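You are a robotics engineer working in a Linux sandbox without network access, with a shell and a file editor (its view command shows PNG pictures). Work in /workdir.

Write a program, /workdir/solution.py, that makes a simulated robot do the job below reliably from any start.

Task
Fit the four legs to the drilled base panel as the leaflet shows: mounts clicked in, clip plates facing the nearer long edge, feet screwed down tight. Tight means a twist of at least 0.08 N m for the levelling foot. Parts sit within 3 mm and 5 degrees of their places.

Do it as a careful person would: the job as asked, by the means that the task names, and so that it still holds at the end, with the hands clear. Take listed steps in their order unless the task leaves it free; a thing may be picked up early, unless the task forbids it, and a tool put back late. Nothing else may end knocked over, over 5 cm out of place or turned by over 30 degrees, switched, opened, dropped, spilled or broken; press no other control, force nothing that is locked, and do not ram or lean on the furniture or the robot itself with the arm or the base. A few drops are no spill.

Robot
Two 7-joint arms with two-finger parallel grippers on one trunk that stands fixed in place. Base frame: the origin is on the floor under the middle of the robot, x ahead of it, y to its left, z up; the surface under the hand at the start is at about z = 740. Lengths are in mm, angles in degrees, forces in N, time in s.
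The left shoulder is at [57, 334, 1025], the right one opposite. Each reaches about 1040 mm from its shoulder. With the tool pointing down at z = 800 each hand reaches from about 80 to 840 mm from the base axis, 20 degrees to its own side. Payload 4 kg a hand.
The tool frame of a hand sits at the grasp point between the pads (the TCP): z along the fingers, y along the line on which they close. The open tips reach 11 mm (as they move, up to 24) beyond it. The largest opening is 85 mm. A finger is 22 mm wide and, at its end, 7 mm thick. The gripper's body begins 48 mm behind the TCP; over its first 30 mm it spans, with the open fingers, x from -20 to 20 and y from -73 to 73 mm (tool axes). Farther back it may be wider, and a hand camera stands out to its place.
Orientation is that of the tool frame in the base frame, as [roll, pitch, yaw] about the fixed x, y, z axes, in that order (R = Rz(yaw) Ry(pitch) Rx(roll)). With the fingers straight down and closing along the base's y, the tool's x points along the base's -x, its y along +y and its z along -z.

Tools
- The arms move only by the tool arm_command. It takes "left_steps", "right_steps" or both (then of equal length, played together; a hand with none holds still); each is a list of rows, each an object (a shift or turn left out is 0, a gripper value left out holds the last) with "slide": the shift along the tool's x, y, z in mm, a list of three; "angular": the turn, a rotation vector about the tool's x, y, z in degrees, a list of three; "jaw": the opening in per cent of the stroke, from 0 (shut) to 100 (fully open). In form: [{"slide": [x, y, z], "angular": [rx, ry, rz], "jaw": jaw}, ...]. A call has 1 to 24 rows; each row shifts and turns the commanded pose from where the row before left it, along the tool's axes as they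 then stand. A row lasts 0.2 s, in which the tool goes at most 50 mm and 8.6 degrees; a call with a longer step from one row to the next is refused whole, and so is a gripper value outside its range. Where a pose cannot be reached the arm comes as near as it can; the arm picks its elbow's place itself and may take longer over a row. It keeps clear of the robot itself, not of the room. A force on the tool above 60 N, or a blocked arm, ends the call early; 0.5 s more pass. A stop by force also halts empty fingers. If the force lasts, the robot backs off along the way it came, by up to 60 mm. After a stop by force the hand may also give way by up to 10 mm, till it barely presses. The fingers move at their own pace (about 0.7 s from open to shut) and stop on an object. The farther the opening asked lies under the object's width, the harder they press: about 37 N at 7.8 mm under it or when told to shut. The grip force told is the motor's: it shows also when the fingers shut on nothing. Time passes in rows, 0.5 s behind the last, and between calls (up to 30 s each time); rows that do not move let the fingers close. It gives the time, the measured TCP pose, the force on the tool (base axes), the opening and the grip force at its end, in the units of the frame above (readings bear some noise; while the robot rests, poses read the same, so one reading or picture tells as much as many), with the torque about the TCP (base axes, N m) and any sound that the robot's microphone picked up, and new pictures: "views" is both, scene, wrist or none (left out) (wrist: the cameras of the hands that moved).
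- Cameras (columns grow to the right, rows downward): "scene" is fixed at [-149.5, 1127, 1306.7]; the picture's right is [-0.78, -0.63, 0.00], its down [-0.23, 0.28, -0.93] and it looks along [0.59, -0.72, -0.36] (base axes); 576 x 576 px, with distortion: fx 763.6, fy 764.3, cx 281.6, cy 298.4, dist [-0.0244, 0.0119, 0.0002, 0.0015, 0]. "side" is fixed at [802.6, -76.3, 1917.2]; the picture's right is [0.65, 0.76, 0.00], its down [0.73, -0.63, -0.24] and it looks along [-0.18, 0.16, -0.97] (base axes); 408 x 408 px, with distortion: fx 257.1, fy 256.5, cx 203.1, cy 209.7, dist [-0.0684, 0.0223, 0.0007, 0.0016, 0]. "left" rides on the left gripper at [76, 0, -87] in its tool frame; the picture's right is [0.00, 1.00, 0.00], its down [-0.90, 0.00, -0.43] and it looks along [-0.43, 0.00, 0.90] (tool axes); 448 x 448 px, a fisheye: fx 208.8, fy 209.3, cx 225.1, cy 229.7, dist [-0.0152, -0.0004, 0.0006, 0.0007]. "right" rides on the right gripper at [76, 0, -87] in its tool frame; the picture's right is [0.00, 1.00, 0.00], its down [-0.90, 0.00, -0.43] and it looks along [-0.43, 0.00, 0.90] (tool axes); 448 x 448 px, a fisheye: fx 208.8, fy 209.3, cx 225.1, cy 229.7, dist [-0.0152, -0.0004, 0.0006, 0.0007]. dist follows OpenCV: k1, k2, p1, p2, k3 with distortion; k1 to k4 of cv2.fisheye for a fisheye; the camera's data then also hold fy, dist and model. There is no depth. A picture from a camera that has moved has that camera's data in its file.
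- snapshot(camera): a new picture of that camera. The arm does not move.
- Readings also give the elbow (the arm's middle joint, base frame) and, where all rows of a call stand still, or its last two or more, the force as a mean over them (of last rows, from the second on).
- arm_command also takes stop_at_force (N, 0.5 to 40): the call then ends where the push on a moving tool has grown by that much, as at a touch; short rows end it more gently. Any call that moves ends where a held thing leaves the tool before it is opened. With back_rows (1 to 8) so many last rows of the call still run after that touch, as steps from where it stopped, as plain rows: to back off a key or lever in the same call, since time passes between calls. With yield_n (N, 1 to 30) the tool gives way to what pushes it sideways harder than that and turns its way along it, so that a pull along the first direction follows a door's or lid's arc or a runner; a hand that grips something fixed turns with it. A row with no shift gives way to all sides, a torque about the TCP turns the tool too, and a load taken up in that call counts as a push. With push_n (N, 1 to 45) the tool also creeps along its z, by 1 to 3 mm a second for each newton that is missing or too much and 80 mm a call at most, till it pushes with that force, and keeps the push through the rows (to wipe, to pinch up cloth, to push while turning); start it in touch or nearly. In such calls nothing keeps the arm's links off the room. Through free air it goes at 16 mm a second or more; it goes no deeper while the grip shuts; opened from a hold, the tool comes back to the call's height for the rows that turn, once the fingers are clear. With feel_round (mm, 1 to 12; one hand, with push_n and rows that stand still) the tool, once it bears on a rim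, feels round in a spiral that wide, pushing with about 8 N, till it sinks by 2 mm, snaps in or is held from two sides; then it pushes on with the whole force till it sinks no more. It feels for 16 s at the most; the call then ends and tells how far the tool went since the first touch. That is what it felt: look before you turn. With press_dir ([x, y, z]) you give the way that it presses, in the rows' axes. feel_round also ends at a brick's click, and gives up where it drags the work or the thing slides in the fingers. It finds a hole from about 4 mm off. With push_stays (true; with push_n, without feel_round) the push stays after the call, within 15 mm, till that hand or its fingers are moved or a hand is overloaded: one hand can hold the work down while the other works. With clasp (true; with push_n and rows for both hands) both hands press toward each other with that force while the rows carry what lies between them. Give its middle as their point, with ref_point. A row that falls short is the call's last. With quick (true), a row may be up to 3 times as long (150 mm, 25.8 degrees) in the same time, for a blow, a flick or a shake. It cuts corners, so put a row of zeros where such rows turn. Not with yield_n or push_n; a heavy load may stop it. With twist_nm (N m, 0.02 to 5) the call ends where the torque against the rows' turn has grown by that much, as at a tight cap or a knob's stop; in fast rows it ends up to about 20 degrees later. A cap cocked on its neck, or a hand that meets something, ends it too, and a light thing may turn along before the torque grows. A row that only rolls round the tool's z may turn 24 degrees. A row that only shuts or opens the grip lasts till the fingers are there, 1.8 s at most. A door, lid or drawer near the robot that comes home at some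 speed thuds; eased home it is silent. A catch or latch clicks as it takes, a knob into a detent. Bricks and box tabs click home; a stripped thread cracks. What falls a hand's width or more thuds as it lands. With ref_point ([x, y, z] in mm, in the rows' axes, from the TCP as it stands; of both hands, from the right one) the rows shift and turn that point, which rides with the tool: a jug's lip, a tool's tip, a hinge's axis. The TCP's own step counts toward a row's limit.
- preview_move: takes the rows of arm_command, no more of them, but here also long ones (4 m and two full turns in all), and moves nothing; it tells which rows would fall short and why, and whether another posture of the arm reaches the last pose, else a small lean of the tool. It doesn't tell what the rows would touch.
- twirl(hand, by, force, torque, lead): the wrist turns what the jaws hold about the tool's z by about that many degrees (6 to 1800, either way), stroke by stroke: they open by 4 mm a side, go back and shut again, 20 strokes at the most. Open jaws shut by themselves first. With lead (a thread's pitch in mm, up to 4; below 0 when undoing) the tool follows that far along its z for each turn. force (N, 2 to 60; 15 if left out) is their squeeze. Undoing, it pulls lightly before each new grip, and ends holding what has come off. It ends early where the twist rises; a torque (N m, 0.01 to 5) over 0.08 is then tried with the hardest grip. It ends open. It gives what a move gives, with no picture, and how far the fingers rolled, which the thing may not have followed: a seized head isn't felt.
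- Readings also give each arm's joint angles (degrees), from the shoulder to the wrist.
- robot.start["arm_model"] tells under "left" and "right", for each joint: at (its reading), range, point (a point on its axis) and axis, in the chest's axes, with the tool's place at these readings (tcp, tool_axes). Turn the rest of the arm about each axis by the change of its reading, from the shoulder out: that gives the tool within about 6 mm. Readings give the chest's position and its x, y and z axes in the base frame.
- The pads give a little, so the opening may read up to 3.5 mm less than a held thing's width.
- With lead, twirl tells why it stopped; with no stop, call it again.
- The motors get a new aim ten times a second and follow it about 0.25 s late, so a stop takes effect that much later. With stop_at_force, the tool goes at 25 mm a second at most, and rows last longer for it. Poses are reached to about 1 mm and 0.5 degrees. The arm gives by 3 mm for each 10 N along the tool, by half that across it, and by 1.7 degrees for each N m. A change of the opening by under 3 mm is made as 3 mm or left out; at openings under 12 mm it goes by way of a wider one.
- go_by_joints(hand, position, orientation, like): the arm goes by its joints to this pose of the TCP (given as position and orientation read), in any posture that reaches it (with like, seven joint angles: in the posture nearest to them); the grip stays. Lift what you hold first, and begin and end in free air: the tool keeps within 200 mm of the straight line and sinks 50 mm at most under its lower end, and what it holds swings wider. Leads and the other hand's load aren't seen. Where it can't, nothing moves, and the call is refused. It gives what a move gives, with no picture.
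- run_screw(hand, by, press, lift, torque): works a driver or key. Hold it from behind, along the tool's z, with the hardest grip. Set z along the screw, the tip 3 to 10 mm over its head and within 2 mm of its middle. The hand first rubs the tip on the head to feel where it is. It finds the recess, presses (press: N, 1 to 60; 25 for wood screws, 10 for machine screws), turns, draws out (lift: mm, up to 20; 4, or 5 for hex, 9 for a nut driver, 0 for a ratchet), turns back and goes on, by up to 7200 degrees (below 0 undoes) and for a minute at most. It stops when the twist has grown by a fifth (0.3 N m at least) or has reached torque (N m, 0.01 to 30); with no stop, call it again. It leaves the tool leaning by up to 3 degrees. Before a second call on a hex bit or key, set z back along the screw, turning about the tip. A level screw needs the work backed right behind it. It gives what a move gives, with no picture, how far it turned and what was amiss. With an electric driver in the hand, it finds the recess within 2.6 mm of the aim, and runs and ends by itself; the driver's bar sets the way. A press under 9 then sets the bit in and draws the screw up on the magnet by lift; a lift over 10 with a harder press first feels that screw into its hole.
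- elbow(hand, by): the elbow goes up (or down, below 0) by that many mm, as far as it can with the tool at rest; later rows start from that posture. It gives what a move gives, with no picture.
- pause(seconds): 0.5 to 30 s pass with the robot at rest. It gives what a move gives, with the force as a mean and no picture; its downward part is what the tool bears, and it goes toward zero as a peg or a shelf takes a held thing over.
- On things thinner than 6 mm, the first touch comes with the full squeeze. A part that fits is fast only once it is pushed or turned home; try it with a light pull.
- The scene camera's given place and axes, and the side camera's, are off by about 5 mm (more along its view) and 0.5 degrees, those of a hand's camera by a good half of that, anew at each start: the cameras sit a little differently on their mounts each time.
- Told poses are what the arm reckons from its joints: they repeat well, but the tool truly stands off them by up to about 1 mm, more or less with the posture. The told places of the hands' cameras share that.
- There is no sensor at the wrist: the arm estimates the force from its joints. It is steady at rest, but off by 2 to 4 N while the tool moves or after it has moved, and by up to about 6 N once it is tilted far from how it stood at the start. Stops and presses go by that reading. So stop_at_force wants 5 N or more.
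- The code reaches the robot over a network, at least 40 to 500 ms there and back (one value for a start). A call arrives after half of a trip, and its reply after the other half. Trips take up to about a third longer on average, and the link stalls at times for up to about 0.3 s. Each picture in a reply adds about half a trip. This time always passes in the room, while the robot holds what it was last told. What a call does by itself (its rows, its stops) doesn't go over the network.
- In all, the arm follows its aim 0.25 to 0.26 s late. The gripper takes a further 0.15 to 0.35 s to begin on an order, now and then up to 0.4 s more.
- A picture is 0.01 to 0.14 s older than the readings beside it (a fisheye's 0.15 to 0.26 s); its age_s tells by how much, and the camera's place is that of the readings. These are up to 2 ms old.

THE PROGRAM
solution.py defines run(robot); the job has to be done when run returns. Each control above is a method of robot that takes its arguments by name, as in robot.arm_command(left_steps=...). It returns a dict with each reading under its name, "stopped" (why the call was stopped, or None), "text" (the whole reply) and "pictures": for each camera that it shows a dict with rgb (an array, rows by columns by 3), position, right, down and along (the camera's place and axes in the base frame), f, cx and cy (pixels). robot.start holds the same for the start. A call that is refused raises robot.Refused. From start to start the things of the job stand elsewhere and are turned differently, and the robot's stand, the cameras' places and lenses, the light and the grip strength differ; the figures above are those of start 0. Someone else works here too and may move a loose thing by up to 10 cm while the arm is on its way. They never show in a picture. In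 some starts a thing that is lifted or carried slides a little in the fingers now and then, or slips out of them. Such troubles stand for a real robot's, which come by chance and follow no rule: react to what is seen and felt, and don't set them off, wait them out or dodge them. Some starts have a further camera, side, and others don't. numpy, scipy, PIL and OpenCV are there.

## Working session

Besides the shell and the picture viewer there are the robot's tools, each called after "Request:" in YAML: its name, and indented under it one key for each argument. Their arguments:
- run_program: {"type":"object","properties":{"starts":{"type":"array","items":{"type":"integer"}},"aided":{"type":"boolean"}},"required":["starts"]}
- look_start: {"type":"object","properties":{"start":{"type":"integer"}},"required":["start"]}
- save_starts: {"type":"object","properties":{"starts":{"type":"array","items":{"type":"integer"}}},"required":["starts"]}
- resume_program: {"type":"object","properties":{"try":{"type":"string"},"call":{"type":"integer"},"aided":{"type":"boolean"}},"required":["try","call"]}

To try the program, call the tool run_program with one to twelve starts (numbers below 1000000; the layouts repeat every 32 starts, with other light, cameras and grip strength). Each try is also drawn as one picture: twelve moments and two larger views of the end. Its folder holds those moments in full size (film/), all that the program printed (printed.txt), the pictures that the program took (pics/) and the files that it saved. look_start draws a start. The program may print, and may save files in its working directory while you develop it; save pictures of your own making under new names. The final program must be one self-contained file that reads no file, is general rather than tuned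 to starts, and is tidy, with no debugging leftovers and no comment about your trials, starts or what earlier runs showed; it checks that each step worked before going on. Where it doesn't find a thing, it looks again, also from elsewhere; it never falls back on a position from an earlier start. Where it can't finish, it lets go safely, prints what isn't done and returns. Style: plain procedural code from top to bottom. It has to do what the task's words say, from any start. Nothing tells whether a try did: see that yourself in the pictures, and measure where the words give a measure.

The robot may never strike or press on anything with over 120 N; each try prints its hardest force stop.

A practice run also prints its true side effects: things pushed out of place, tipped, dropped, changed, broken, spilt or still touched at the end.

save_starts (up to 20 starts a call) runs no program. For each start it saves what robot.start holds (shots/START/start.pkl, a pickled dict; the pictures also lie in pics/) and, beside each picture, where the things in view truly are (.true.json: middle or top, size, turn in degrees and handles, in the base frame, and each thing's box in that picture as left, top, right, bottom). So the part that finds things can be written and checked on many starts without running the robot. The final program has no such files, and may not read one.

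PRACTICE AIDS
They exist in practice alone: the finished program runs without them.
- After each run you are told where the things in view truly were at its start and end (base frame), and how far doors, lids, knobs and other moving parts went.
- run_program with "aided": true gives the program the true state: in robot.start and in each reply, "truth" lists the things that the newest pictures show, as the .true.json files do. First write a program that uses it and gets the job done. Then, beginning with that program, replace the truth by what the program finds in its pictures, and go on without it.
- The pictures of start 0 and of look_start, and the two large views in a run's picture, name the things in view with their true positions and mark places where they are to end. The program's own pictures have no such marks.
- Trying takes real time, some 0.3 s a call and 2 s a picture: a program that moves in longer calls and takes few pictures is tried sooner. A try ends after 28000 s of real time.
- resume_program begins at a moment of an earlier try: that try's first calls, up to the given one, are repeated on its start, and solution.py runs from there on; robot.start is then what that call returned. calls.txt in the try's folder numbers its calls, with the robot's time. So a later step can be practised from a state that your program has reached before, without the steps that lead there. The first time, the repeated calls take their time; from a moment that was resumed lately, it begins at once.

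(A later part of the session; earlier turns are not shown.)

```bash
cd /workdir && wc -l vis.py mot.py job.py solution.py && cat job.py | head -420
```

```text
   557 vis.py
   398 mot.py
   620 job.py
  1548 solution.py
  3123 total

# ---------------------------------------------------------------- choosing a grip

ROUND = [(azimuth, 0) for azimuth in range(0, 360, 15)]
# Ways to grip: the width between the pads, the turns (azimuth, roll) of the closing line, the ends of the line
# along which the pads touch, and a cost.
GRIPS = {
    "mount": [(43, ROUND, ((0, 0, 15), (0, 0, 34)), 0),
              (51, [(0, 0), (180, 0)], ((-12, 0, 11), (12, 0, 11)), 6),
              (69, [(90, 0), (270, 0)], ((0, -12, 11), (0, 12, 11)), 6)],
    "tube": [(34, ROUND, ((0, 0, 58), (0, 0, 85)), 0), (34, ROUND, ((0, 0, 22), (0, 0, 49)), 6)],
    "clip": [(42.5, [(azimuth, 0) for azimuth in (0, 180, -12, 12, 168, 192)], ((0, 0, 11), (0, 0, 16)), 0),
             (16, [(0, 90), (0, -90)], ((15, 0, 8), (31, 0, 8)), 6)]
    + [(7.7, [(0, 0), (180, 0)], ((0, y, 0), (0, y, 16)), 12) for y in (-17.4, 17.4)],
    "foot": [(53.5, ROUND, ((0, 0, 16), (0, 0, 29.5)), 0)],
}
TIP_PLACES = np.array([(x, 0, z) for x in np.arange(-10, 10.1, 2) for z in np.arange(-4, 20.1, 0.5)])
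# Height of a part's base over the panel where it meets its seat, where it is surely in, and where it is home.
SEATS = {"mount": (0, -3.5, -9), "tube": (25, 19.5, 5.5), "clip": (90.5, 86, 25), "foot": (90.5, 89.3, 74)}
TIGHT = 0.08  # N m


def grips(kind, T, pitches):
    """Ways to grip the part at T, each with its tool pose in the part's frame, its width and its cost."""
    for width, turns, ends, extra in GRIPS[kind]:
        line = np.linspace(*ends, 15)
        corners = np.array([(x, y * (width / 2 + 14), 0) for x in (-11, 11) for y in (-1, 1)])
        for (azimuth, roll), pitch in product(turns, pitches):
            centre = frame(line.mean(0), turn((0, 0, azimuth)) @ turn((roll, 0, 0)) @ turn((0, pitch, 0)) @ DOWN)
            axes = (T @ centre)[2, :3]
            if axes[2] > -0.49 or abs(axes[1]) > 0.65:
                continue
            body, touch = (apply(np.linalg.inv(centre), points) for points in (wire(kind), line))
            wider = body[np.abs(np.abs(body[:, 1]) - width / 2 - 12) < 10.5] - TIP_PLACES[:, None]
            tips = apply(T @ centre, corners + TIP_PLACES[:, None])
            free = (~np.any((np.abs(wider[..., 0]) < 13) & (wider[..., 2] < 2), axis=1)
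                    & np.all(tips[..., 2] > ground(bench["panel"], tips) + 1.5, axis=1)
                    & (TIP_PLACES[:, 2] - body[:, 2].min() < 45))
            touch = touch - TIP_PLACES[:, None]
            depth = np.clip(np.minimum(11 - np.abs(touch[..., 0]), -touch[..., 2]) / 6, 0, 1).mean(1)
            score = np.where(free, depth - 0.004 * np.abs(TIP_PLACES[:, 0]) - 0.0005 * TIP_PLACES[:, 2], 0)
            if score.max() > 0.25:
                askew = kind in ("mount", "clip") and azimuth % 90 != 0
                yield {"grip": centre @ frame(TIP_PLACES[score.argmax()] - (0, 0, finger_tip(width))), "width": width,
                       "centre": line.mean(0), "makeshift": extra > 0,
                       "cost": extra + 1.5 * askew + 8 * (1 - score.max()) + 20 * abs(axes[1])}


def crowding(solids, T, cloud):
    room = clearance(solids + HAND_BACK, T, cloud)
    return 30 / (room + 2) if room > -0.5 else np.inf


def effort(hand, T, beyond=0):
    """The strain of a tool pose, and more for each time that a pose like it has led to trouble."""
    alike = sum(np.linalg.norm(T[:3, 3] - p[:3, 3]) < 40 and np.trace(T[:3, :3].T @ p[:3, :3]) > 2.8 for p in state["avoided"])
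    return strain(hand, T, beyond) + 4 * alike ** 2


def cheapest(plans):
    return min(plans, key=lambda p: p["cost"], default={"cost": np.inf})


def parts_of(leg):
    return [t for t in things if leg and t.get("leg") is leg]


def plan(hand, thing, pitches, goals, cost_at):
    """The cheapest way for the hand to take the thing to one of the goals; cost_at(goal, way) prices that end."""
    T, cloud = thing["T"], obstacles([thing] + parts_of(thing.get("leg")))
    ways, best = [], {"cost": np.inf}
    for way in grips(thing["kind"], T, pitches):
        tool = T @ way["grip"]
        cost = way["cost"] + effort(hand, tool)
        if cost < np.inf and headroom(HAND_BACK, tool, cloud[:0], 3) < 0:
            extra, opening = min((crowding(hand_solids(round(opening)), tool, cloud) + 20 / (opening - way["width"]), opening)
                                 for opening in (way["width"] + 10, min(way["width"] + 20, 85)))
            ways.append(dict(way, cost=cost + extra, opening=opening, hand=hand, thing=thing))
    for way in sorted(ways, key=lambda w: w["cost"]):
        for goal in goals if way["cost"] < best["cost"] else ():
            best = cheapest([best, dict(way, goal=goal, cost=way["cost"] + cost_at(goal, way))])
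    return best


def seat_of(leg, kind):
    return leg["place"] @ upright(0, 0, SEATS[kind][2], {"mount": 90, "clip": leg["facing"]}.get(kind, 0))


def over_seat(kind, goal, height):
    """The pose of a part this far above where it meets its seat."""
    return raised(goal, SEATS[kind][0] - SEATS[kind][2] + height)


def beside_seat(kind, goal, grip):
    """The tool pose from which the camera sees both the part in the hand and, straight below it, its seat."""
    tool = over_seat(kind, goal, 14) @ grip
    return frame(-70 * unit(tool[:3, 0] * (1, 1, 0))) @ tool


def plan_fitting(leg, thing):
    """A way for the leg's hand to take the thing straight to its seat."""
    hand, kind = leg["hand"], thing["kind"]
    cloud = obstacles([thing] + parts_of(leg))
    cloud = cloud[np.linalg.norm(cloud[:, :2] - leg["place"][:2, 3], axis=1) < 230]

    def cost_at(goal, way):
        grip, fingers = way["grip"], hand_solids(round(way["width"] + 12))
        beside = beside_seat(kind, goal, grip)
        cost = effort(hand, over_seat(kind, goal, 4) @ grip, 20 * (kind == "foot")) + strain(hand, beside, 25) / 3
        if cost == np.inf or way["makeshift"]:
            return np.inf
        cost += 0.4 * (180 - lean(grip)) + exposure(beside[None, :3, 3]) / 25 + 4 * (kind == "clip" and grip[0, 0] < 0)
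        if kind == "foot" or thing.get("leg"):
            return cost
        loaded = fingers + [load_solid(kind, np.linalg.inv(grip))]
        return cost + crowding(fingers, goal @ grip, cloud) + crowding(loaded, beside, cloud)
    goals = [seat_of(leg, kind) @ upright(0, 0, 0, yaw) for yaw in range(0, 360, PARTS[kind]["period"])]
    return plan(hand, thing, (0,) if kind == "foot" else (0, -5, 5, -10, 10), goals, cost_at)


def distance(thing, place):
    return np.linalg.norm(middle_of(thing["kind"], thing["T"])[:2] - place[:2])


def free_place(hand, but=()):
    """The place on the middle of the panel that is farthest from other things."""
    cloud, panel = obstacles(but), upright(*optics[hand]["panel"])
    places = [apply(panel, (x, SIDE[hand] * y, 0)) for x in (-30, 30, -75) for y in (20, -30)]
    return max(places, key=lambda p: min(np.linalg.norm(cloud[:, :2] - p[:2], axis=1).min(), 85))


def righted(T, left):
    """The rotation of T turned toward upright by the shortest way, until it leans by this much."""
    axis = np.cross(T[:3, 2], (0, 0, 1)) + 1e-6 * T[:3, 0]
    return turn(unit(axis) * (lean(T) - left)) @ T[:3, :3]


def hang(tool, width):
    """How far over its place a part has to be let go, so that the hand stays off the panel."""
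    return max(headroom(hand_solids(round(width + 12)) + HAND_BACK, tool, np.zeros((0, 3)), -2), 0)


def plan_staging(hand, thing):
    """A way to stand the thing on the middle of the panel, or to turn it there as far upright as the wrist allows,
    or else to lay it there with its top toward the robot."""
    kind, T = thing["kind"], thing["T"]
    place, cloud = free_place(hand, [thing]), obstacles([thing])
    cloud = cloud[np.linalg.norm(cloud[:, :2] - place[:2], axis=1) < 400]
    if lean(T) < 10 and np.linalg.norm(T[:3, 3] - place) < 25:
        return {"cost": np.inf}

    def cost_at(goal, way):
        tool = goal @ way["grip"]
        cost = effort(hand, tool)
        if cost == np.inf:
            return cost
        if lean(goal) > 1:
            cost += 14 + lean(goal) / 4 + 4 * goal[0, 2] + 25 * (lean(goal) > lean(T) - 1)
        fall = hang(tool, way["width"])
        cost += fall * (3 if kind == "tube" else 0.7)
        return cost + crowding(hand_solids(round(way["width"] + 12)), raised(tool, fall), cloud)
    leans = [0] + [left for left in ((90,) if kind == "tube" else (20, 40, 68)) if left < lean(T) - 30]
    rotations = [righted(T, left) @ turn((0, 0, spin)) for left in leans
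                 for spin in range(0, 360, 30 if left and lean(T) > 165 else 360)]
    if lean(T) > 30:
        rotations.append(T[:3, :3])
    goals = [resting(kind, turn((0, 0, yaw)) @ rotation, place) for rotation in rotations for yaw in range(0, 360, 30)]
    return plan(hand, thing, range(-55, 56, 5) if lean(T) < 10 else range(-180, 180, 4), goals, cost_at)

# ---------------------------------------------------------------- handling a part

# How a part may sit in the fingers: as gripped, slid down, slid aside or tipped. Each with how much better it has to
# fit the picture, with where to start looking (x, z and pitch in the tool's axes), and with the spread of the fit.
# A tube is seen nearly end-on, which tells nothing about its tipping.
SLIDES = [(0, [(0, 0, 0)], (0.5, 0.5, 1.5, 0.2, 0.2, 1)),
          (0.05, [(0, z, 0) for z in (4, 8, 12, 16)], (0.5, 0.5, 3, 0.2, 0.2, 1)),
          (0.11, [(-6, 0, 0), (-3, 3, 0), (3, 3, 0), (6, 6, 0), (0, 10, 0)], (3, 0.5, 3, 0.2, 0.2, 1)),
          (0.15, [(0, 2, pitch) for pitch in (-22, -10, 10, 22)], (2, 0.5, 2, 0.2, 6, 1))]


def hover(way):
    """The tool pose over a planned grip, from which the fingers go straight down."""
    tool = way["thing"]["T"] @ way["grip"]
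    return raised(tool, max(TABLE + 145 - tool[2, 3], 45))


def look_before_gripping(robot, way):
    """Checks from above that the thing and the way to its goal are as known, and refines the thing's pose."""
    hand, thing = way["hand"], way["thing"]
    kind, cam, others = thing["kind"], look(robot, hand), neighbours(thing["T"][:3, 3], [thing])
    starts = [thing["T"]]
    if kind == "tube" and lean(thing["T"]) < 10:
        starts += [thing["T"] @ upright(0, 0, 0, yaw) for yaw in (-22, 22, 45) if lean(way["grip"]) > 165]
        starts += [upended(kind, thing["T"])]
    fits = [fit_part(kind, start, [cam], (5, 5, 0.3, 0.1, 0.1, 5), others) for start in starts]
    T, quality = max(fits, key=lambda fit: fit[1])
    log('shot', hand, 'pick', cam, (kind, thing["T"], T, quality))
    moved = quality < SURE[kind] - 0.22 or np.linalg.norm(T[:3, 3] - thing["T"][:3, 3]) > 8
    if moved or has_changed(cam, np.linspace(T[:3, 3], way["goal"][:3, 3], 4)):
        raise Trouble("things are not where they were")
    thing["T"] = T


def pick_up(robot, way):
    """Grips the planned thing, and notes its pose in the tool frame."""
    hand, thing = way["hand"], way["thing"]
    state["tried"] = [thing["T"] @ way["grip"], way["goal"] @ way["grip"]]
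    take_over(robot, hand)
    travel(robot, hand, hover(way))
    check_arrival(hand, hover(way))
    if not thing.get("leg"):
        look_before_gripping(robot, way)
    kind, T, tool = thing["kind"], thing["T"], thing["T"] @ way["grip"]
    set_jaws(robot, hand, way["opening"])
    move(robot, hand, raised(hover(way), -10))
    move(robot, hand, tool, step=10, stop_at_force=12)
    if np.linalg.norm(tool_pose(hand)[:3, 3] - tool[:3, 3]) > 4:
        raise Trouble("the fingers met something on the way to the " + kind)
    set_jaws(robot, hand, 0)
    things[:] = [t for t in things if t is not thing]
    if abs(state[hand + "_finger_gap"] - way["width"] + 0.5) > 4:
        raise Trouble("the fingers did not close on the " + kind)
    hold = np.linalg.inv(tool_pose(hand)) @ T
    held.update(hand=hand, kind=kind, width=way["width"], centre=way["centre"],
                hold=frame((0, -apply(hold, way["centre"])[1], 0)) @ hold)


def carry(robot, tool):
    travel(robot, held["hand"], tool, load_solid(held["kind"], held["hold"]))
    check_arrival(held["hand"], tool)


def measure_hold(cam):
    """Notes the part's pose in the fingers as the hand's camera sees it; tells whether it has slid."""
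    kind, tool = held["kind"], cam["tool"]
    T, axes = tool @ held["hold"], tool[:3, :3]
    centre, others = apply(T, held["centre"]), neighbours(T[:3, 3])
    seen, best = T, 0.3
    for doubt, slides, spread in SLIDES[:-1] if kind == "tube" else SLIDES:
        for x, z, pitch in slides:
            start = frame(centre + axes @ (x, 0, z), turn(pitch * axes[:, 1])) @ frame(-centre) @ T
            pose, quality = fit_part(kind, start, [cam], spread, others, axes=axes)
            if quality - doubt > best:
                seen, best = pose, quality - doubt
    log('hold', kind, held["hold"], np.linalg.inv(tool) @ seen, best)
    held["hold"] = np.linalg.inv(tool) @ seen
    return np.abs(apply(seen, wire(kind)) - apply(T, wire(kind))).max() > 3


def tool_for(goal):
    """The tool pose that puts the part held at the goal."""
    tool = within_reach(held["hand"], goal @ np.linalg.inv(held["hold"]))
    return frame(goal[:3, 3] - (tool @ held["hold"])[:3, 3]) @ tool


def let_go(robot, hand):
    """Opens the fingers a little if they press on something, draws them straight up and opens them wide."""
    held.clear()
    if gap_of(hand) > 1:
        set_jaws(robot, hand, gap_of(hand) + 12 * (state[hand + "_finger_force"] > 5))
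    T = tool_pose(hand)
    if T[2, 3] < TABLE + 144:
        move(robot, hand, raised(T, max(TABLE + 150 - T[2, 3], 45)), step=15)
    if gap_of(hand) < 80:
        set_jaws(robot, hand, 85)


def set_down(robot, goal):
    """Puts the part held down gently at the goal."""
    hand, kind = held["hand"], held["kind"]
    fall = hang(tool_for(goal), held["width"])
    carry(robot, raised(tool_for(goal), fall + 14))
    cam = look(robot, hand)
    log('shot', hand, 'stage', cam, (kind, held["hold"]))
    if measure_hold(cam):
        move(robot, hand, raised(tool_for(goal), fall + 14))
    move(robot, hand, raised(tool_for(goal), fall or -3), step=2, stop_at_force=6)
    T = tool_pose(hand) @ held["hold"]
    things.append({"kind": kind, "T": resting(kind, righted(T, lean(goal)), (*middle_of(kind, T)[:2], bench["panel"][2]))})
    let_go(robot, hand)


def free_hand(robot):
    """Puts down what is still held, on the panel or else straight below, and lifts the hand clear."""
    hand = state["hand"]
    if held:
        T = tool_pose(hand) @ held["hold"]
        try:
            set_down(robot, resting(held["kind"], righted(T, lean(T) * (lean(T) > 20)), free_place(hand)))
        except Trouble:
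            if held:
                held.clear()
                move(robot, hand, raised(tool_pose(hand), TABLE - tool_pose(hand)[2, 3]), step=5, stop_at_force=6)
    let_go(robot, hand)


def next_way(leg, kind, wanted):
    """What to grip next for this leg, and whether it goes straight to its seat. A part that is toppled, out of the
    hand's reach or in the way is first stood on the middle of the panel."""
    loose = sorted((t for t in things if not t.get("leg")), key=lambda t: -SIDE[leg["hand"]] * t["T"][1, 3])
    at_seat = [t for t in loose if distance(t, leg["place"][:3, 3]) < 62]
    own = [t for t in loose if t["kind"] == kind][:wanted]
    around = [t for t in loose if any(0 < distance(t, middle_of(kind, o["T"])) < 120 for o in own)]
    for group in (at_seat, own, around):
        ready = [t for t in group if t["kind"] == kind and lean(t["T"]) < 10 and (group is not at_seat or len(group) == 1)]
        direct = cheapest(plan_fitting(leg, t) for t in ready)
        if direct["cost"] >= 55:
            staging = cheapest(plan_staging(hand, t) for t in group for hand in SIDE)
            if staging["cost"] < np.inf:
                return staging, False
        if direct["cost"] < np.inf:
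            return direct, True
    things[:] = [t for t in things if t.get("leg") or t["kind"] != kind]
    raise Trouble("no %s was found that can be gripped" % kind)


def choose(robot, leg, kind, wanted):
    """A way to take a part of this kind to the leg, once all that has to be moved first is moved."""
    for _ in range(6):
        way, direct = next_way(leg, kind, wanted)
        log('plan', 'direct' if direct else 'staging', way)
        if direct:
            return way
        toppled = lean(way["thing"]["T"]) > 10
        pick_up(robot, way)
        set_down(robot, way["goal"])
        if toppled:
            survey(robot, way["hand"])
    raise Trouble("no %s could be made ready" % kind)

# ---------------------------------------------------------------- fitting a part

def locate_seat(leg, kind, cam):
    """Moves the leg's place to where the picture shows what takes this part: holes, socket or tube mouth."""
    place = leg["place"]
    if kind == "mount":
        holes = apply(place, PEGS)
        spots = find_spots(cam, place[:2, 3], (40, 50), place[2, 3], 0.25)[0]
        shifts = [s - h for h in holes for s in spots if np.linalg.norm(s - h) < 7]
        shift, seen = np.mean(shifts or [np.zeros(3)], 0), len(shifts) >= 3
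        log('seat', kind, shift, len(shifts))
    else:
        below = "mount" if kind == "tube" else "tube"
        for spread in ((3, 3, 0.3, 0.05, 0.05, 0.5), (0.2, 0.2, 0.3, 0.05, 0.05, 0.5)):
            T, quality = fit_part(below, seat_of(leg, below), [cam], spread, outline=below == "mount")
            if quality > 0.6:
                break
        shift, seen = T[:3, 3] - place[:3, 3], quality > 0.5
        log('seat', kind, shift, quality)
    if not seen:
        raise Trouble("the seat for the %s was not seen" % kind)
    leg["place"] = frame((shift[0], shift[1], 0)) @ place


def nearest_seat(leg, kind):
    """Of the right poses for the part held, the one that it is turned least from."""
    seat = seat_of(leg, kind)
    twist = heading(tool_pose(leg["hand"]) @ held["hold"]) - heading(seat)
    return seat @ upright(0, 0, 0, twist if kind == "foot" else twist - wrap(twist, PARTS[kind]["period"]))


def aim(robot, leg, kind, goal):
    """Brings the part held to just over its seat, by one picture that shows them both."""
    hand = leg["hand"]
    carry(robot, beside_seat(kind, goal, np.linalg.inv(held["hold"])))
    cam = look(robot, hand)
    log('shot', hand, 'aim', cam, (kind, held["hold"], leg["place"]))
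    if measure_hold(cam):
        if kind == "foot" or lean(cam["tool"] @ held["hold"]) > 8:
            raise Trouble("the %s slid in the fingers" % kind)
        carry(robot, beside_seat(kind, goal, np.linalg.inv(held["hold"])))
    locate_seat(leg, kind, cam)
    goal = nearest_seat(leg, kind)
    move(robot, hand, tool_for(over_seat(kind, goal, 14)), step=18)
    move(robot, hand, tool_for(over_seat(kind, goal, 3)), step=5, stop_at_force=8)


def height_of(leg, hold):
    """How high over the panel the base of the part in the hand is."""
    log('height', (tool_pose(leg["hand"]) @ hold), leg["place"])
    return (tool_pose(leg["hand"]) @ hold)[2, 3] - leg["place"][2, 3]


def twisting(hand, angle):
    """Rows that turn the part held about its own upright axis."""
    T = tool_pose(hand)
    base = (T @ held["hold"])[:3, 3]
    return rows_along(T, [frame(base, turn((0, 0, a))) @ frame(-base) @ T for a in np.linspace(0, angle, 5)[1:]])


def enter(robot, leg, kind):
    """Lowers the part with a light push; tells whether it went in. If it bears on the rim, a tube is turned step by
    step until its square end drops in, and then any part feels round for its seat."""
    hand = leg["hand"]
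    way = SIDE[hand] * np.copysign(1, state[hand + "_joint angles"][6])
    twists = [0, 0] + ([-4, 8, -12, 16] + [4.1] * 20) * (kind == "tube")
    for twist, force, options in [(twist, 8, {}) for twist in twists] + [(0, 12, {"feel_round": 3})]:
        press(robot, hand, force, (twisting(hand, way * twist) if twist else [{}] * 4) + [{}] * 4, **options)
        if height_of(leg, held["hold"]) < SEATS[kind][1] or (kind == "mount" and state["clicked"]):
            return True
    return False


def click_in(robot, leg, hold):
    """Pushes a mount ever harder until it clicks; one that is fully down after repeated tries counts as in."""
    leg["pushes"] += 1
    rocking = [{"angular": [0.4 * a, 0.4 * b, 0]}
               for a, b in [(1, 0), (0, 1), (-1, 0), (-1, 0), (0, -1), (0, -1), (1, 0), (0, 1)]]
    for force, rows in ((20, [{}] * 8), (32, [{}] * 8), (45, [{}] * 8), (45, rocking * 2)):
        if not state["clicked"]:
            press(robot, leg["hand"], force, rows)
            log('height', (tool_pose(leg["hand"]) @ hold), leg["place"])
    return state["clicked"] or (leg["pushes"] > 2 and height_of(leg, hold) < SEATS["mount"][2] + 2)


def slide_home(robot, leg, kind, hold):
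    """Pushes a tube or a clip down; tells whether it got to the bottom."""
    for force in (8, 10, 14):
        press(robot, leg["hand"], force, [{}] * (24 if kind == "clip" and force == 8 else 10))
        above = height_of(leg, hold) - SEATS[kind][2]
```

```bash
cd /workdir && sed -n 420,620p job.py
```

```text
        above = height_of(leg, hold) - SEATS[kind][2]
        if above < 1.5:
            break
    return above < 2.5


def tighten(robot, hand):
    """Turns the foot on in small steps; tells whether the wrist has felt several times the twist that counts as tight."""
    set_jaws(robot, hand, GRIPS["foot"][0][0] - 2.5)
    slack = state[hand + "_ft_torque"][2]
    for _ in range(24):
        play(robot, hand, [{"angular": [0, 0, 1]}] * 2 + [{}] * 2)
        log('twist', hand, slack)
        if state[hand + "_ft_torque"][2] - slack > 4 * TIGHT:
            return True
    return False


def screw_down(robot, hand):
    """Runs the foot down with a light squeeze, which slips before it can strain the leg, and tightens it."""
    for _ in range(5):
        reply = note(robot.twirl(hand=hand, by=720, force=7, torque=TIGHT, lead=4))
        log('play', hand, reply, 'twirl')
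        if reply["stopped"] and "twist" not in reply["stopped"] and "too hard" not in reply["stopped"]:
            raise Trouble("the foot could not be turned (%s)" % reply["stopped"])
        if reply["stopped"] and tighten(robot, hand):
            return True
    return False


def put_in(robot, leg, way):
    """Grips the part, takes it to its seat unless it is there already, and drives it home."""
    if way["cost"] == np.inf:
        raise Trouble("it cannot be gripped in its seat")
    hand, kind, in_seat = leg["hand"], way["thing"]["kind"], bool(way["thing"].get("leg"))
    pick_up(robot, way)
    if in_seat:
        goal = nearest_seat(leg, kind)
        T = tool_pose(hand) @ held["hold"]
        move(robot, hand, tool_for(frame(T[:3, 3], goal[:3, :3]) if kind == "clip" else T), step=5, stop_at_force=15)
    else:
        goal, state["clicked"] = way["goal"], False
    for attempt in range(3):
        if attempt or not in_seat:
            aim(robot, leg, kind, goal)
        if enter(robot, leg, kind):
            break
    else:
        raise Trouble("the %s did not go into its seat" % kind)
    hold = held["hold"]
    held.clear()
    if kind == "foot":
        if leg["driven"]:
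            note(robot.twirl(hand=hand, by=-360, force=10, lead=-4))
        leg["driven"] = screw_down(robot, hand)
    else:
        leg["driven"] = click_in(robot, leg, hold) if kind == "mount" else slide_home(robot, leg, kind, hold)
    let_go(robot, hand)


def slanted_grips(seat):
    """Ways to reach in under a leg's foot and take the clip by its ring."""
    cloud, fingers = obstacles(), hand_solids(58)
    for hand, side, azimuth, pitch in product(SIDE, (0, 180), range(-40, 41, 10), (48, 54, 60)):
        slant = turn((0, 0, side + azimuth)) @ turn((0, pitch, 0)) @ DOWN
        tool = seat @ frame((0, 0, 16), slant) @ frame((0, 0, 7 - finger_tip(42.5)))
        outside = tool @ frame((0, 0, -55))
        cost = effort(hand, tool) + strain(hand, outside)
        if cost < np.inf and headroom(fingers + HAND_BACK, outside, cloud, 3) < 0:
            yield {"hand": hand, "tool": tool, "outside": outside, "cost": cost + 3 * crowding(fingers, tool, cloud)}


def turn_clip_back(robot, leg):
    """Sets a clip straight that has crept round while the foot was screwed in."""
    seat = seat_of(leg, "clip")
    way = cheapest(slanted_grips(seat))
    log('slant', way)
    if way["cost"] == np.inf:
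        raise Trouble("the clip cannot be reached under the foot")
    hand, state["tried"] = way["hand"], [way["tool"]]
    take_over(robot, hand)
    set_jaws(robot, hand, 58)
    travel(robot, hand, way["outside"])
    check_arrival(hand, way["outside"])
    move(robot, hand, way["tool"], step=10, stop_at_force=12)
    if np.linalg.norm(tool_pose(hand)[:3, 3] - way["tool"][:3, 3]) < 3:
        set_jaws(robot, hand, 37)
        move(robot, hand, seat @ upright(0, 0, 0, -leg["askew"]) @ np.linalg.inv(seat) @ tool_pose(hand), stop_at_force=20)
        set_jaws(robot, hand, 58)
    move(robot, hand, way["outside"], step=12)


def clip_turn(cam, leg):
    """By how many degrees the picture shows the leg's clip turned from its place, or None if it shows no clip."""
    seat, upper = seat_of(leg, "mount"), [(PARTS[kind]["solids"], seat_of(leg, kind)) for kind in ("tube", "clip", "foot")]
    shift = (fit_part("mount", seat, [cam], (3, 3, 0.3, 0.05, 0.05, 0.5), upper)[0] - seat)[:3, 3]
    yaw, contrast = find_plate(cam, frame(shift * (1, 1, 0)) @ seat_of(leg, "clip"))
    log('plate', yaw, contrast, shift)
    return yaw if contrast > 0.25 else None


def inspect(robot, leg, kind):
    """Looks at the leg from its clip plate's side; gives the pose of the part in its seat, or None if none is there.
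    Notes by how much the leg's clip is askew."""
    hand, seat = leg["hand"], seat_of(leg, kind)
    take_over(robot, hand)
    view = leg["place"] @ upright(0, 0, 160 if kind == "foot" else 134, leg["facing"])
    view = pointing(view[:3, 3], heading(view) + 180)
    travel(robot, hand, view)
    check_arrival(hand, view)
    cam = look(robot, hand)
    log('shot', hand, 'check', cam, (kind, seat))
    if kind in ("clip", "foot"):
        yaw = clip_turn(cam, leg)
        leg["askew"] = yaw or 0
        if kind == "clip":
            return None if yaw is None else seat @ upright(0, 0, 0, yaw)
    starts = [raised(seat, up) for up in np.linspace(0, SEATS[kind][0] - SEATS[kind][2], 4)]
    others = [(PARTS["mount"]["solids"], seat_of(leg, "mount"))] if kind == "tube" else []
    T, quality = max((fit_part(kind, start, [cam], (2, 2, 5, 1, 1, 2), others) for start in starts), key=lambda fit: fit[1])
    log('seen', kind, np.linalg.inv(seat) @ T, quality)
    return T if quality > 0.55 and np.linalg.norm(T[:2, 3] - seat[:2, 3]) < 6 and lean(T) < 10 else None


def is_down(leg, kind, T):
    driven = leg["driven"] or (kind == "mount" and state["clicked"])
    return driven and T[2, 3] - seat_of(leg, kind)[2, 3] < 3.5


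def fit_to_leg(robot, leg, kind, wanted):
    """Fits one part, again and again if need be; tells whether a picture has shown it home."""
    leg.update(driven=False, pushes=0, askew=0)
    state["clicked"] = False
    for attempt in range(12):
        log('step', kind, leg["name"], attempt)
        try:
            thing = None
            if attempt:
                free_hand(robot)
                last, T = state["hand"], inspect(robot, leg, kind)
                things[:] = [t for t in things if not (t.get("leg") is leg and t["kind"] == kind)]
                if T is None:
                    leg["driven"] = False
                    survey(robot, last)
                    if lacking(things):
                        survey(robot, other(last))
                else:
                    thing = {"kind": kind, "T": T, "leg": leg}
                    things[:] = [t for t in things if t.get("leg") or distance(t, T[:3, 3]) > 15] + [thing]
                    if is_down(leg, kind, T) and abs(leg["askew"]) < (2.4 if attempt < 8 else 4.4):
                        return True
            if thing and kind == "foot" and is_down(leg, kind, T):
                turn_clip_back(robot, leg)
            else:
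                put_in(robot, leg, plan_fitting(leg, thing) if thing else choose(robot, leg, kind, wanted))
        except (Trouble, robot.Refused) as trouble:
            print("%s leg, %s: %s" % (leg["name"], kind, trouble))
            state["avoided"] += state["tried"]
        state["tried"] = []
    return False

# ---------------------------------------------------------------- the job

def assemble(robot, to_do):
    """Works through the leaflet's steps, and strikes each off the list once it is seen done."""
    for _ in range(3):
        try:
            explore(robot)
            break
        except Trouble as trouble:
            print(trouble)
    else:
        return
    legs = {}
    for name, index in (("near right", 0), ("near left", 1), ("far right", 2), ("far left", 3)):
        hand = name.split()[1]
        legs[name] = {"name": name, "hand": hand, "facing": 180 if index < 2 else 0,
                      "place": leg_places(optics[hand]["panel"])[index]}
    while to_do:
        kind, name = to_do[0]
        wanted = sum(k == kind and legs[n]["hand"] == legs[name]["hand"] for k, n in to_do)
        if not fit_to_leg(robot, legs[name], kind, wanted):
            return
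        to_do.pop(0)


def run(robot):
    """Fits the legs, takes the hands clear and tells what, if anything, is left to do."""
    note(robot.start)
    log('start', robot)
    names = ["far right", "near right", "far left", "near left"]
    to_do = [(kind, name) for kind, way in (("mount", 1), ("tube", -1), ("clip", 1), ("foot", -1)) for name in names[::way]]
    try:
        assemble(robot, to_do)
        free_hand(robot)
        for hand in SIDE:
            park(robot, hand)
    except (Trouble, robot.Refused) as trouble:
        print(trouble)
    print("Not done: " + ", ".join("%s of the %s leg" % step for step in to_do) if to_do else "All four legs are fitted.")
    log('end')
```

```bash
cd /workdir && ls runs/028_start1001/pics | grep png | awk -F_ '$1>=380 && $1<=470' | tr '\n' ' '; cat mot.py
```

```text
380_left.png 391_left.png 395_left.png 402_left.png 408_left.png 418_left.png 421_left.png 423_left.png 426_left.png 428_left.png 430_left.png 432_left.png 435_left.png 441_left.png 458_left.png 461_left.png 468_left.png 
# ---------------------------------------------------------------- moving an arm

SIDE = {"left": 1, "right": -1}
DOWN = np.diag([-1.0, 1.0, -1.0])
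UPPER_ARM, FOREARM, WRIST = 421.0, 315.0, 309.5
SPAN, BEND = 730.0, 106.0  # the most that is asked from shoulder to wrist, and of the wrist's bend
PARKING = (-190, 440, 250, 120)
HAND_BACK = [prism(disc(48, corners=12), -370, -76), prism(oblong(30, 105, -28, 28), -130, -66)]

state = {"hand": "right", "surveys": 0, "changes": [], "avoided": [], "tried": []}  # the newest readings, and notes
optics = {}  # for each hand: how its camera sits, and where it saw the panel
bench = {}  # the panel's pose and the map of the table
things = []  # the parts known: kind, pose and, once fitted, leg
held = {}  # the part in the fingers


class Trouble(Exception):
    """A step did not work out; it can be tried again."""


def note(reply):
    state.update(reply)
    if "snap" in reply.get("text", ""):
        state["clicked"] = True
    return reply


def other(hand):
    return "left" if hand == "right" else "right"


def tool_pose(hand):
    return frame(state[hand + "_position"], Rotation.from_euler("xyz", state[hand + "_orientation"], degrees=True).as_matrix())


def gap_of(hand):
    return round(state[hand + "_finger_gap"])


def pointing(position, yaw, tilt=(0, 0, 0)):
    """A tool pose: fingers down and camera toward the robot, then turned by yaw, then tilted."""
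    return frame(position, turn(tilt) @ turn((0, 0, yaw)) @ DOWN)


def raised(T, height):
    return frame((0, 0, height)) @ T


def shoulder(hand):
    return np.asarray(state["chest position"]) + np.array([60, 330 * SIDE[hand], 0]) @ np.asarray(state["chest axes"])


def bearing(hand, position):
    x, y, _ = position - shoulder(hand)
    return np.degrees(np.arctan2(y, x))


def waypoint(hand, T, roll=172):
    """A tool pose as position, yaw and tilt, with the yaw counted so that the wrist's roll is nearest to this one."""
    axis = np.cross((0, 0, -1), T[:3, 2])
    tilt = unit(axis) * np.degrees(np.arctan2(np.linalg.norm(axis), -T[2, 2]))
    near = bearing(hand, apply(T, (0, 0, -WRIST))) + SIDE[hand] * roll
    return np.r_[T[:3, 3], near + wrap(heading(turn(-tilt) @ T[:3, :3] @ DOWN) - near), tilt]


def here(hand):
    return waypoint(hand, tool_pose(hand), 172 - state[hand + "_joint angles"][6])


def bend_of(hand, T):
    """About how far the wrist is bent at this tool pose."""
    reach = apply(T, (0, 0, -WRIST)) - shoulder(hand)
    span = np.linalg.norm(reach)
    elbow = np.arccos(min((FOREARM ** 2 + span ** 2 - UPPER_ARM ** 2) / (2 * FOREARM * span), 1))
    return np.degrees(np.arccos(reach @ T[:3, 2] / span) - 0.7 * elbow)


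def within_reach(hand, T):
    """The pose, leaning outward about the TCP by as much as the arm's length and the wrist's bend ask."""
    wrist, root = -T[:3, 2], shoulder(hand) - T[:3, 3]
    far = np.linalg.norm(root)
    widest = np.arccos(np.clip((WRIST ** 2 + far ** 2 - SPAN ** 2) / (2 * WRIST * far), -1, 1))
    excess = max(np.degrees(np.arccos(wrist @ root / far) - widest), 0)
    for more in np.arange(0, 40, 0.5):
        leaning = frame(T[:3, 3], turn((excess + more) * unit(np.cross(wrist, root))) @ T[:3, :3])
        if bend_of(hand, leaning) < BEND:
            break
    return leaning


def strain(hand, T, beyond=0):
    """How awkward a tool pose is for the arm; infinite if it is out of reach by more than beyond."""
    wrist = apply(T, (0, 0, -WRIST))
    span = np.linalg.norm(wrist - shoulder(hand))
    if not 290 < span < SPAN + beyond or T[2, 2] > -0.48:
        return np.inf
    point, bend = waypoint(hand, T), bend_of(hand, T)
    roll, tilt = abs(SIDE[hand] * (point[3] - bearing(hand, wrist)) - 172), np.linalg.norm(point[4:])
    if roll > 168 - tilt / 3 or bend > BEND + beyond:
        return np.inf
    return (max(span - 660, 0) / 35) ** 2 + (max(35 - bend, 0) / 10) ** 2 + 2 * (roll / 168) ** 4 + tilt / 20 + (tilt / 40) ** 4


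def between(corners, step):
    """Waypoints along the corners, a row apart."""
    points = [corners[0]]
    for a, b in zip(corners, corners[1:]):
        length = max(np.linalg.norm(b[:3] - a[:3]) / step, (abs(b[3] - a[3]) + np.linalg.norm(b[4:] - a[4:])) / 8)
        points += list(np.linspace(a, b, int(length + 0.99) + 1)[1:])
    return np.array(points)


def pose_at(hand, point):
    return within_reach(hand, pointing(point[:3], point[3], point[4:]))


def rows_along(T, poses):
    """The rows that take the tool from T through these poses."""
    rows = []
    for goal in poses:
        while T is not goal:
            change = np.linalg.inv(T) @ goal
            slide, angular = change[:3, 3], Rotation.from_matrix(change[:3, :3]).as_rotvec(degrees=True)
            parts = np.ceil(max(np.linalg.norm(slide) / 49, np.linalg.norm(angular) / 8.5, 1))
            rows.append({"slide": (slide / parts).tolist(), "angular": (angular / parts).tolist()})
            T = goal if parts == 1 else T @ frame(slide / parts, turn(angular / parts))
    return rows


def play(robot, hand, rows, **options):
    """Runs the rows; gives the reason if they were stopped. Raises Trouble if what was held is gone."""
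    state["hand"] = hand
    for i in range(0, len(rows), 24):
        reply = note(robot.arm_command(**{hand + "_steps": rows[i:i + 24]}, **options))
        log('play', hand, reply, options)
        if held and ("left the tool" in (reply["stopped"] or "") or gap_of(hand) < max(held["width"] - 8, 2)):
            held.clear()
            raise Trouble("the part slipped out of the fingers")
        if reply["stopped"]:
            return reply["stopped"]
    return None


def follow(robot, hand, points, **options):
    return play(robot, hand, rows_along(tool_pose(hand), [pose_at(hand, p) for p in points]) + [{}], **options)


def move(robot, hand, goal, step=25, **options):
    """Goes straight to a pose nearby."""
    start, end = here(hand), waypoint(hand, goal)
    end[3] = start[3] + wrap(end[3] - start[3])
    return follow(robot, hand, between([start, end], step)[1:], **options)


def set_jaws(robot, hand, gap):
    play(robot, hand, [{"jaw": min(gap / 0.85, 100)}])


def press(robot, hand, force, rows, **options):
    """Pushes straight down with this force while the rows run."""
    down = -tool_pose(hand)[2, :3]
    return play(robot, hand, rows, push_n=force, press_dir=down.tolist(), **options)

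# ---------------------------------------------------------------- keeping clear

def obstacles(but=()):
    """Points on all that stands on the table, but for these things."""
    clouds = [apply(t["T"], wire(t["kind"])) for t in things if not any(t is b for b in but)]
    clouds += [apply(upright(*bench["panel"]), solid["wire"]) for solid in [BOARD] + CLEATS]
    return np.concatenate(clouds + [bench["fixtures"]])


def load_solid(kind, hold):
    """A box round the part held, in the tool frame."""
    points = apply(hold, wire(kind))
    low, high = points.min(0), points.max(0)
    return prism(oblong(low[0], high[0], low[1], high[1]), low[2], high[2])


def headroom(solids, T, cloud, margin):
    """How far the solids placed at T have to rise to clear the ground and the points by this margin."""
    corners = apply(T, gathered(solids, "corners"))
    rise = np.max(ground(bench["panel"], corners) + margin - corners[:, 2])
    near = np.all((cloud[:, :2] > corners[:, :2].min(0) - margin) & (cloud[:, :2] < corners[:, :2].max(0) + margin), axis=1)
    points = apply(np.linalg.inv(T), cloud[near])
    for s in solids:
        rate = -s["normals"] @ T[2, :3]
        rate = np.where(np.abs(rate) < 1e-9, 1e-9, rate)
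        t = (s["offsets"] + margin - points @ s["normals"].T) / rate
        enters, leaves = t[:, rate < 0].max(1), t[:, rate > 0].min(1)
        rise = leaves[enters < leaves].max(initial=rise)
    return rise


def skim(hand, corners, solids, cloud, floor, step):
    """Waypoints over the corners, no lower than floor and just high enough to clear what lies under them."""
    points = between([np.r_[c[:2], floor, c[3:]] for c in corners], step)
    for _ in range(2):
        points[:, 2] += [max(headroom(solids, pose_at(hand, p), cloud, 11), 0) for p in points]
    apart = np.abs(np.arange(len(points))[:, None] - np.arange(len(points)))
    points[:, 2] = np.max(points[:, 2] - step * np.maximum(apart - 1, 0), axis=1)
    return points


def exposure(points):
    """How much harm a part could take that fell on this way: from high up, or near the table's edges."""
    local = apply(np.linalg.inv(upright(*bench["panel"])), points[:, :3])
    inside = np.minimum(local[:, 0] + TABLE_FRONT, TABLE_SIDE - np.abs(local[:, 1]))
    return np.sum(local[:, 2] + 150 * np.exp(-inside / 70))


def travel(robot, hand, goal, load=None):
    """Takes the hand to a pose: up, across and down. What lies beside the leaflet is left and approached from the
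    front. An empty hand passes over all the parts; a load is carried slowly and low, round what stands tall."""
    start, end, cloud = here(hand), waypoint(hand, goal), obstacles()
    solids = hand_solids(gap_of(hand)) + HAND_BACK + ([load] if load else [])
    front = bench["panel"][0] + 100
    a, b = (np.r_[min(point[0], front), point[1:]] for point in (start, end))
    if np.linalg.norm(end[:2] - start[:2]) < 30:
        a, b = start, end
    if load:
        aside = np.r_[unit(np.array([b[1] - a[1], a[0] - b[0]])), np.zeros(5)]
        middles = [(a + b) / 2 + offset * aside for offset in (0, -40, 40, -80, 80, -120, 120)]
        step, floor = 24, min(start[2], end[2])
        points = min((skim(hand, [start, a, m, b, end], solids, cloud, floor, step)
                      for m in middles[:1] + [m for m in middles[1:] if m[0] < front]), key=exposure)
    else:
        step = 45
        points = skim(hand, [start, a, b, end], solids, cloud, max(start[2], end[2], TABLE + 145), step)
    log('travel', hand, points, load)
    stopped = follow(robot, hand, np.r_[between([start, points[0]], step)[1:], points, between([points[-1], end], step)])
    log('arrived', hand, goal)
    if stopped:
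        raise Trouble("the %s arm was stopped on its way (%s)" % (hand, stopped))


def check_arrival(hand, goal):
    miss = np.linalg.inv(tool_pose(hand)) @ within_reach(hand, goal)
    if np.linalg.norm(miss[:3, 3]) > 8 or Rotation.from_matrix(miss[:3, :3]).magnitude() > 0.1:
        raise Trouble("the %s arm did not get to its place" % hand)


def station(hand, x, y, height, roll, tilt=0):
    """A pose over the table, from the panel's middle toward the hand's own side, leaning outward by tilt."""
    position = np.r_[bench["panel"][:2] + (x, SIDE[hand] * y), TABLE + height]
    way = bearing(hand, position)
    return pointing(position, way + SIDE[hand] * roll, turn((0, 0, way)) @ (0, -tilt, 0))


def park(robot, hand):
    goal = station(hand, *PARKING)
    if np.linalg.norm(tool_pose(hand)[:3, 3] - goal[:3, 3]) > 20:
        travel(robot, hand, goal)


def unwind(robot, hand):
    """Brings an arm that is wound far round, or whose wrist has flipped, into the posture with room to all sides."""
    joints, goal = state[hand + "_joint angles"], station(hand, *PARKING)
    if max(abs(joints[0]), abs(joints[2]), abs(joints[4]) + 30) < 120 and joints[5] > 0:
        return
    park(robot, hand)
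    try:
        note(robot.go_by_joints(hand=hand, position=goal[:3, 3].tolist(), like=[0, 25, 0, 95, 0, 65, 50],
                                orientation=Rotation.from_matrix(goal[:3, :3]).as_euler("xyz", degrees=True).tolist()))
    except robot.Refused as refusal:
        print(refusal)
    log('unwound', joints, state[hand + "_joint angles"], state[hand + "_position"], state["stopped"])


def take_over(robot, hand):
    """Gets the other hand out of the way and makes this one ready."""
    park(robot, other(hand))
    unwind(robot, hand)
    if gap_of(hand) < 80:
        set_jaws(robot, hand, 85)

# ---------------------------------------------------------------- looking

def snap(robot, hand):
    picture = robot.snapshot(camera=hand)["pictures"][hand]
    lens = state.setdefault(hand + " lens", np.linalg.inv(tool_pose(hand)) @ told_pose(picture))
    return dict(picture, tool=tool_pose(hand), lens=lens, gap=gap_of(hand))


def develop(hand, shot):
    cam = camera(shot, optics[hand]["mounting"])
    return dict(cam, tones=tones(cam, optics[hand]["white"]))


def look(robot, hand):
    return develop(hand, snap(robot, hand))


def shots_from(robot, hand, stations):
    shots = []
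    for place in stations:
        travel(robot, hand, station(hand, *place))
        shots.append(snap(robot, hand))
        log('shot', hand, 'station', shots[-1], place)
    return shots


def neighbours(position, but=()):
    """The things near a place, as solids whose outlines are not to be mixed up with those sought."""
    return [(PARTS[t["kind"]]["solids"], t["T"]) for t in things
            if np.linalg.norm(t["T"][:2, 3] - position[:2]) < 220 and not any(t is b for b in but)]


NEAR_VIEWS = [(-40, 250, 245, 10), (-20, 460, 245, 10)]
HOLE_VIEWS = [(-70, 140, 120, 10), (-70, 140, 120, 100), (-70, 140, 120, 190), (0, 120, 120, 280), (90, 120, 130, 190, 25)]
PANEL_VIEWS = [(0, 60, 200, 60), (-40, 130, 200, 170)]
FAR_VIEWS = [(140, 280, 210, 180, 30), (130, 450, 210, 180, 30)]


def find_panel(robot):
    """The panel's rough pose, from what the hands see where they are or from further places."""
    bench.update(panel=np.array([600, 0, PANEL_TOP, 0]), fixtures=np.zeros((0, 3)))
    cams = [camera(snap(robot, hand)) for hand in SIDE]
    for hand, roll in (("left", 20), ("right", 20), ("left", 110), ("right", 110), (None, None)):
        score, panel = guess_panel(cams)
        if score > 12:
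            return panel
        if hand:
            take_over(robot, hand)
            cams += [camera(shot) for shot in shots_from(robot, hand, [(-60, 170 - roll, 260, roll)])]
    raise Trouble("the drilled panel was not found")


def lacking(known):
    return [kind for kind in PARTS if sum(t["kind"] == kind for t in known) < 4]


def recognise(cams, area):
    """Adds the parts that the pictures show in the area to the things; gives the places still unexplained."""
    found, doubts = find_parts(cams, bench, things, area, lacking(things))
    things.extend(filter(is_sure, found))
    if lacking(things):
        found, doubts = find_parts(cams, bench, things, area, lacking(things), True)
        for thing in sorted(found, key=lambda t: -t["quality"]):
            things.extend([thing] if thing["kind"] in lacking(things) else [])
    log('things', things)
    return doubts


def within(radius, places):
    return np.any([np.linalg.norm(bench["grid"][..., :2] - p[:2], axis=2) < radius for p in places], 0)


def look_closer(robot, doubts):
    """While a part is missing, looks at the unexplained places from nearby and from three sides."""
    for place in doubts[:3]:
        if lacking(things):
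            x, y = place[:2] - bench["panel"][:2]
            hand = "left" if y > 0 else "right"
            take_over(robot, hand)
            views = [(np.clip(x, -130, 130) - 20, abs(y), 160, roll, 20 * (x > 130)) for roll in (50, 170, 290)]
            recognise([develop(hand, shot) for shot in shots_from(robot, hand, views)], within(70, [place]))


def explore(robot):
    """Finds the panel, calibrates each hand's camera on its holes, and maps the table and the parts."""
    cams = []
    bench["panel"] = find_panel(robot)
    for hand in SIDE:
        take_over(robot, hand)
        shots = shots_from(robot, hand, NEAR_VIEWS + HOLE_VIEWS + FAR_VIEWS)
        mounting, panel, white, miss = calibrate(shots[len(NEAR_VIEWS):-len(FAR_VIEWS)], bench["panel"])
        log('calibrated', hand, mounting, panel, white, miss)
        if miss > 1:
            raise Trouble("the holes in the panel were not seen well enough")
        optics[hand] = {"mounting": mounting, "panel": panel, "white": white}
        cams += [develop(hand, shot) for shot in shots]
    bench.update(map_bench(cams, np.mean([optics[hand]["panel"] for hand in SIDE], 0)))
    things.clear()
    look_closer(robot, recognise(cams, bench["open"]))


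def survey(robot, hand):
    """Looks over the hand's side of the table anew, each time from somewhat different places."""
    take_over(robot, hand)
    state["surveys"] += 1
    shift = 30 * np.array([np.cos(2.4 * state["surveys"]), np.sin(2.4 * state["surveys"])]) - (10, 0)
    places = [(x + shift[0], y + shift[1], *rest) for x, y, *rest in FAR_VIEWS[::-1] + PANEL_VIEWS + NEAR_VIEWS]
    cams = [develop(hand, shot) for shot in shots_from(robot, hand, places)]
    middle = bench["panel"][1]
    things[:] = [t for t in things if t.get("leg") or SIDE[hand] * (middle_of(t["kind"], t["T"])[1] - middle) < -90]
    look_closer(robot, recognise(cams, SIDE[hand] * (bench["grid"][..., 1] - middle) > -110))


def has_changed(cam, around):
    """Whether the picture shows a part newly come near these places. A place that was looked into before is not told again."""
    changes = find_parts([cam], bench, things, within(130, around), lacking([t for t in things if t.get("leg")]))[0]
    changes = [t for t in changes if t["quality"] > SURE[t["kind"]] - 0.1]
    places = [t["T"][:3, 3] for t in changes if all(np.linalg.norm(t["T"][:3, 3] - p) > 30 for p in state["changes"])]
    log('changes', changes, places)
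    state["changes"] += places
    return bool(places)
```

```bash
cd /workdir && ls runs/028_start1001/pics | grep png | tr '\n' ' ' | cut -c1-4000; echo; cat runs/028_start1001/pics/428_left.json; grep -c snapshot runs/028_start1001/calls.txt
```

```text
000_left.png 000_right.png 000_scene.png 000_side.png 001_left.png 002_right.png 006_left.png 009_left.png 011_left.png 014_left.png 016_left.png 019_left.png 022_left.png 024_left.png 027_left.png 031_right.png 033_right.png 036_right.png 038_right.png 041_right.png 044_right.png 047_right.png 049_right.png 052_right.png 055_right.png 062_right.png 079_right.png 081_right.png 089_right.png 1000_right.png 1002_right.png 1004_right.png 1006_right.png 1012_right.png 1014_right.png 1023_right.png 1026_right.png 1028_right.png 1031_right.png 1033_right.png 1035_right.png 1037_right.png 1040_right.png 1046_right.png 105_right.png 109_left.png 117_left.png 132_left.png 134_left.png 144_left.png 148_left.png 150_left.png 153_left.png 156_left.png 158_left.png 160_left.png 164_left.png 170_left.png 185_left.png 187_left.png 194_left.png 228_left.png 243_left.png 247_left.png 253_left.png 264_left.png 267_right.png 274_right.png 290_right.png 293_right.png 299_right.png 310_right.png 312_right.png 318_right.png 329_right.png 332_right.png 339_right.png 349_right.png 352_left.png 359_left.png 370_left.png 372_left.png 380_left.png 391_left.png 395_left.png 402_left.png 408_left.png 418_left.png 421_left.png 423_left.png 426_left.png 428_left.png 430_left.png 432_left.png 435_left.png 441_left.png 458_left.png 461_left.png 468_left.png 475_left.png 481_left.png 501_left.png 503_left.png 505_left.png 508_left.png 510_left.png 512_left.png 514_left.png 517_left.png 519_left.png 521_left.png 524_left.png 526_left.png 528_left.png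 532_left.png 534_left.png 536_left.png 539_right.png 541_right.png 544_right.png 546_right.png 548_right.png 550_right.png 555_left.png 558_right.png 560_right.png 563_right.png 565_right.png 567_right.png 569_right.png 573_left.png 575_left.png 577_left.png 580_right.png 582_right.png 584_right.png 587_left.png 589_left.png 592_left.png 594_left.png 596_left.png 599_left.png 601_left.png 603_left.png 605_left.png 607_left.png 609_left.png 612_left.png 615_left.png 617_left.png 619_left.png 622_left.png 624_left.png 626_left.png 630_right.png 636_right.png 643_left.png 649_left.png 651_left.png 658_left.png 676_left.png 679_right.png 685_right.png 687_right.png 694_right.png 697_right.png 699_right.png 702_right.png 704_right.png 706_right.png 708_right.png 711_right.png 719_right.png 721_right.png 728_right.png 731_right.png 733_right.png 736_right.png 738_right.png 740_right.png 742_right.png 745_right.png 751_right.png 753_right.png 761_right.png 764_right.png 766_right.png 769_right.png 771_right.png 773_right.png 775_right.png 777_right.png 783_right.png 785_right.png 793_right.png 796_right.png 798_right.png 801_right.png 803_right.png 805_right.png 808_right.png 811_right.png 817_right.png 819_right.png 826_right.png 829_right.png 831_right.png 834_right.png 836_right.png 838_right.png 840_right.png 842_right.png 848_right.png 850_right.png 857_right.png 861_right.png 863_right.png 866_right.png 868_right.png 870_right.png 872_right.png 874_right.png 880_right.png 882_right.png 890_right.png 893_right.png 895_right.png 898_right.png 900_right.png 902_right.png 904_right.png 906_right.png 914_right.png 916_right.png 924_right.png 927_right.png 929_right.png 932_right.png 934_right.png 936_right.png 938_right.png 941_right.png 947_right.png 949_right.png 956_right.png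 959_right.png 961_right.png 965_right.png 967_right.png 969_right.png 971_right.png 973_right.png 980_right.png 982_right.png 990_right.png 993_right.png 995_right.png 998_right.png 

{"position": [622.0, 83.9, 1027.4], "right": [-0.5358, -0.8444, 0.003], "down": [-0.7632, 0.4858, 0.4261], "along": [-0.3612, 0.2259, -0.9046], "f": 208.8, "cx": 225.1, "cy": 229.7, "fy": 209.3, "dist": [-0.0152, -0.0004, 0.0006, 0.0007], "model": "fisheye", "age_s": 0.165}254
```

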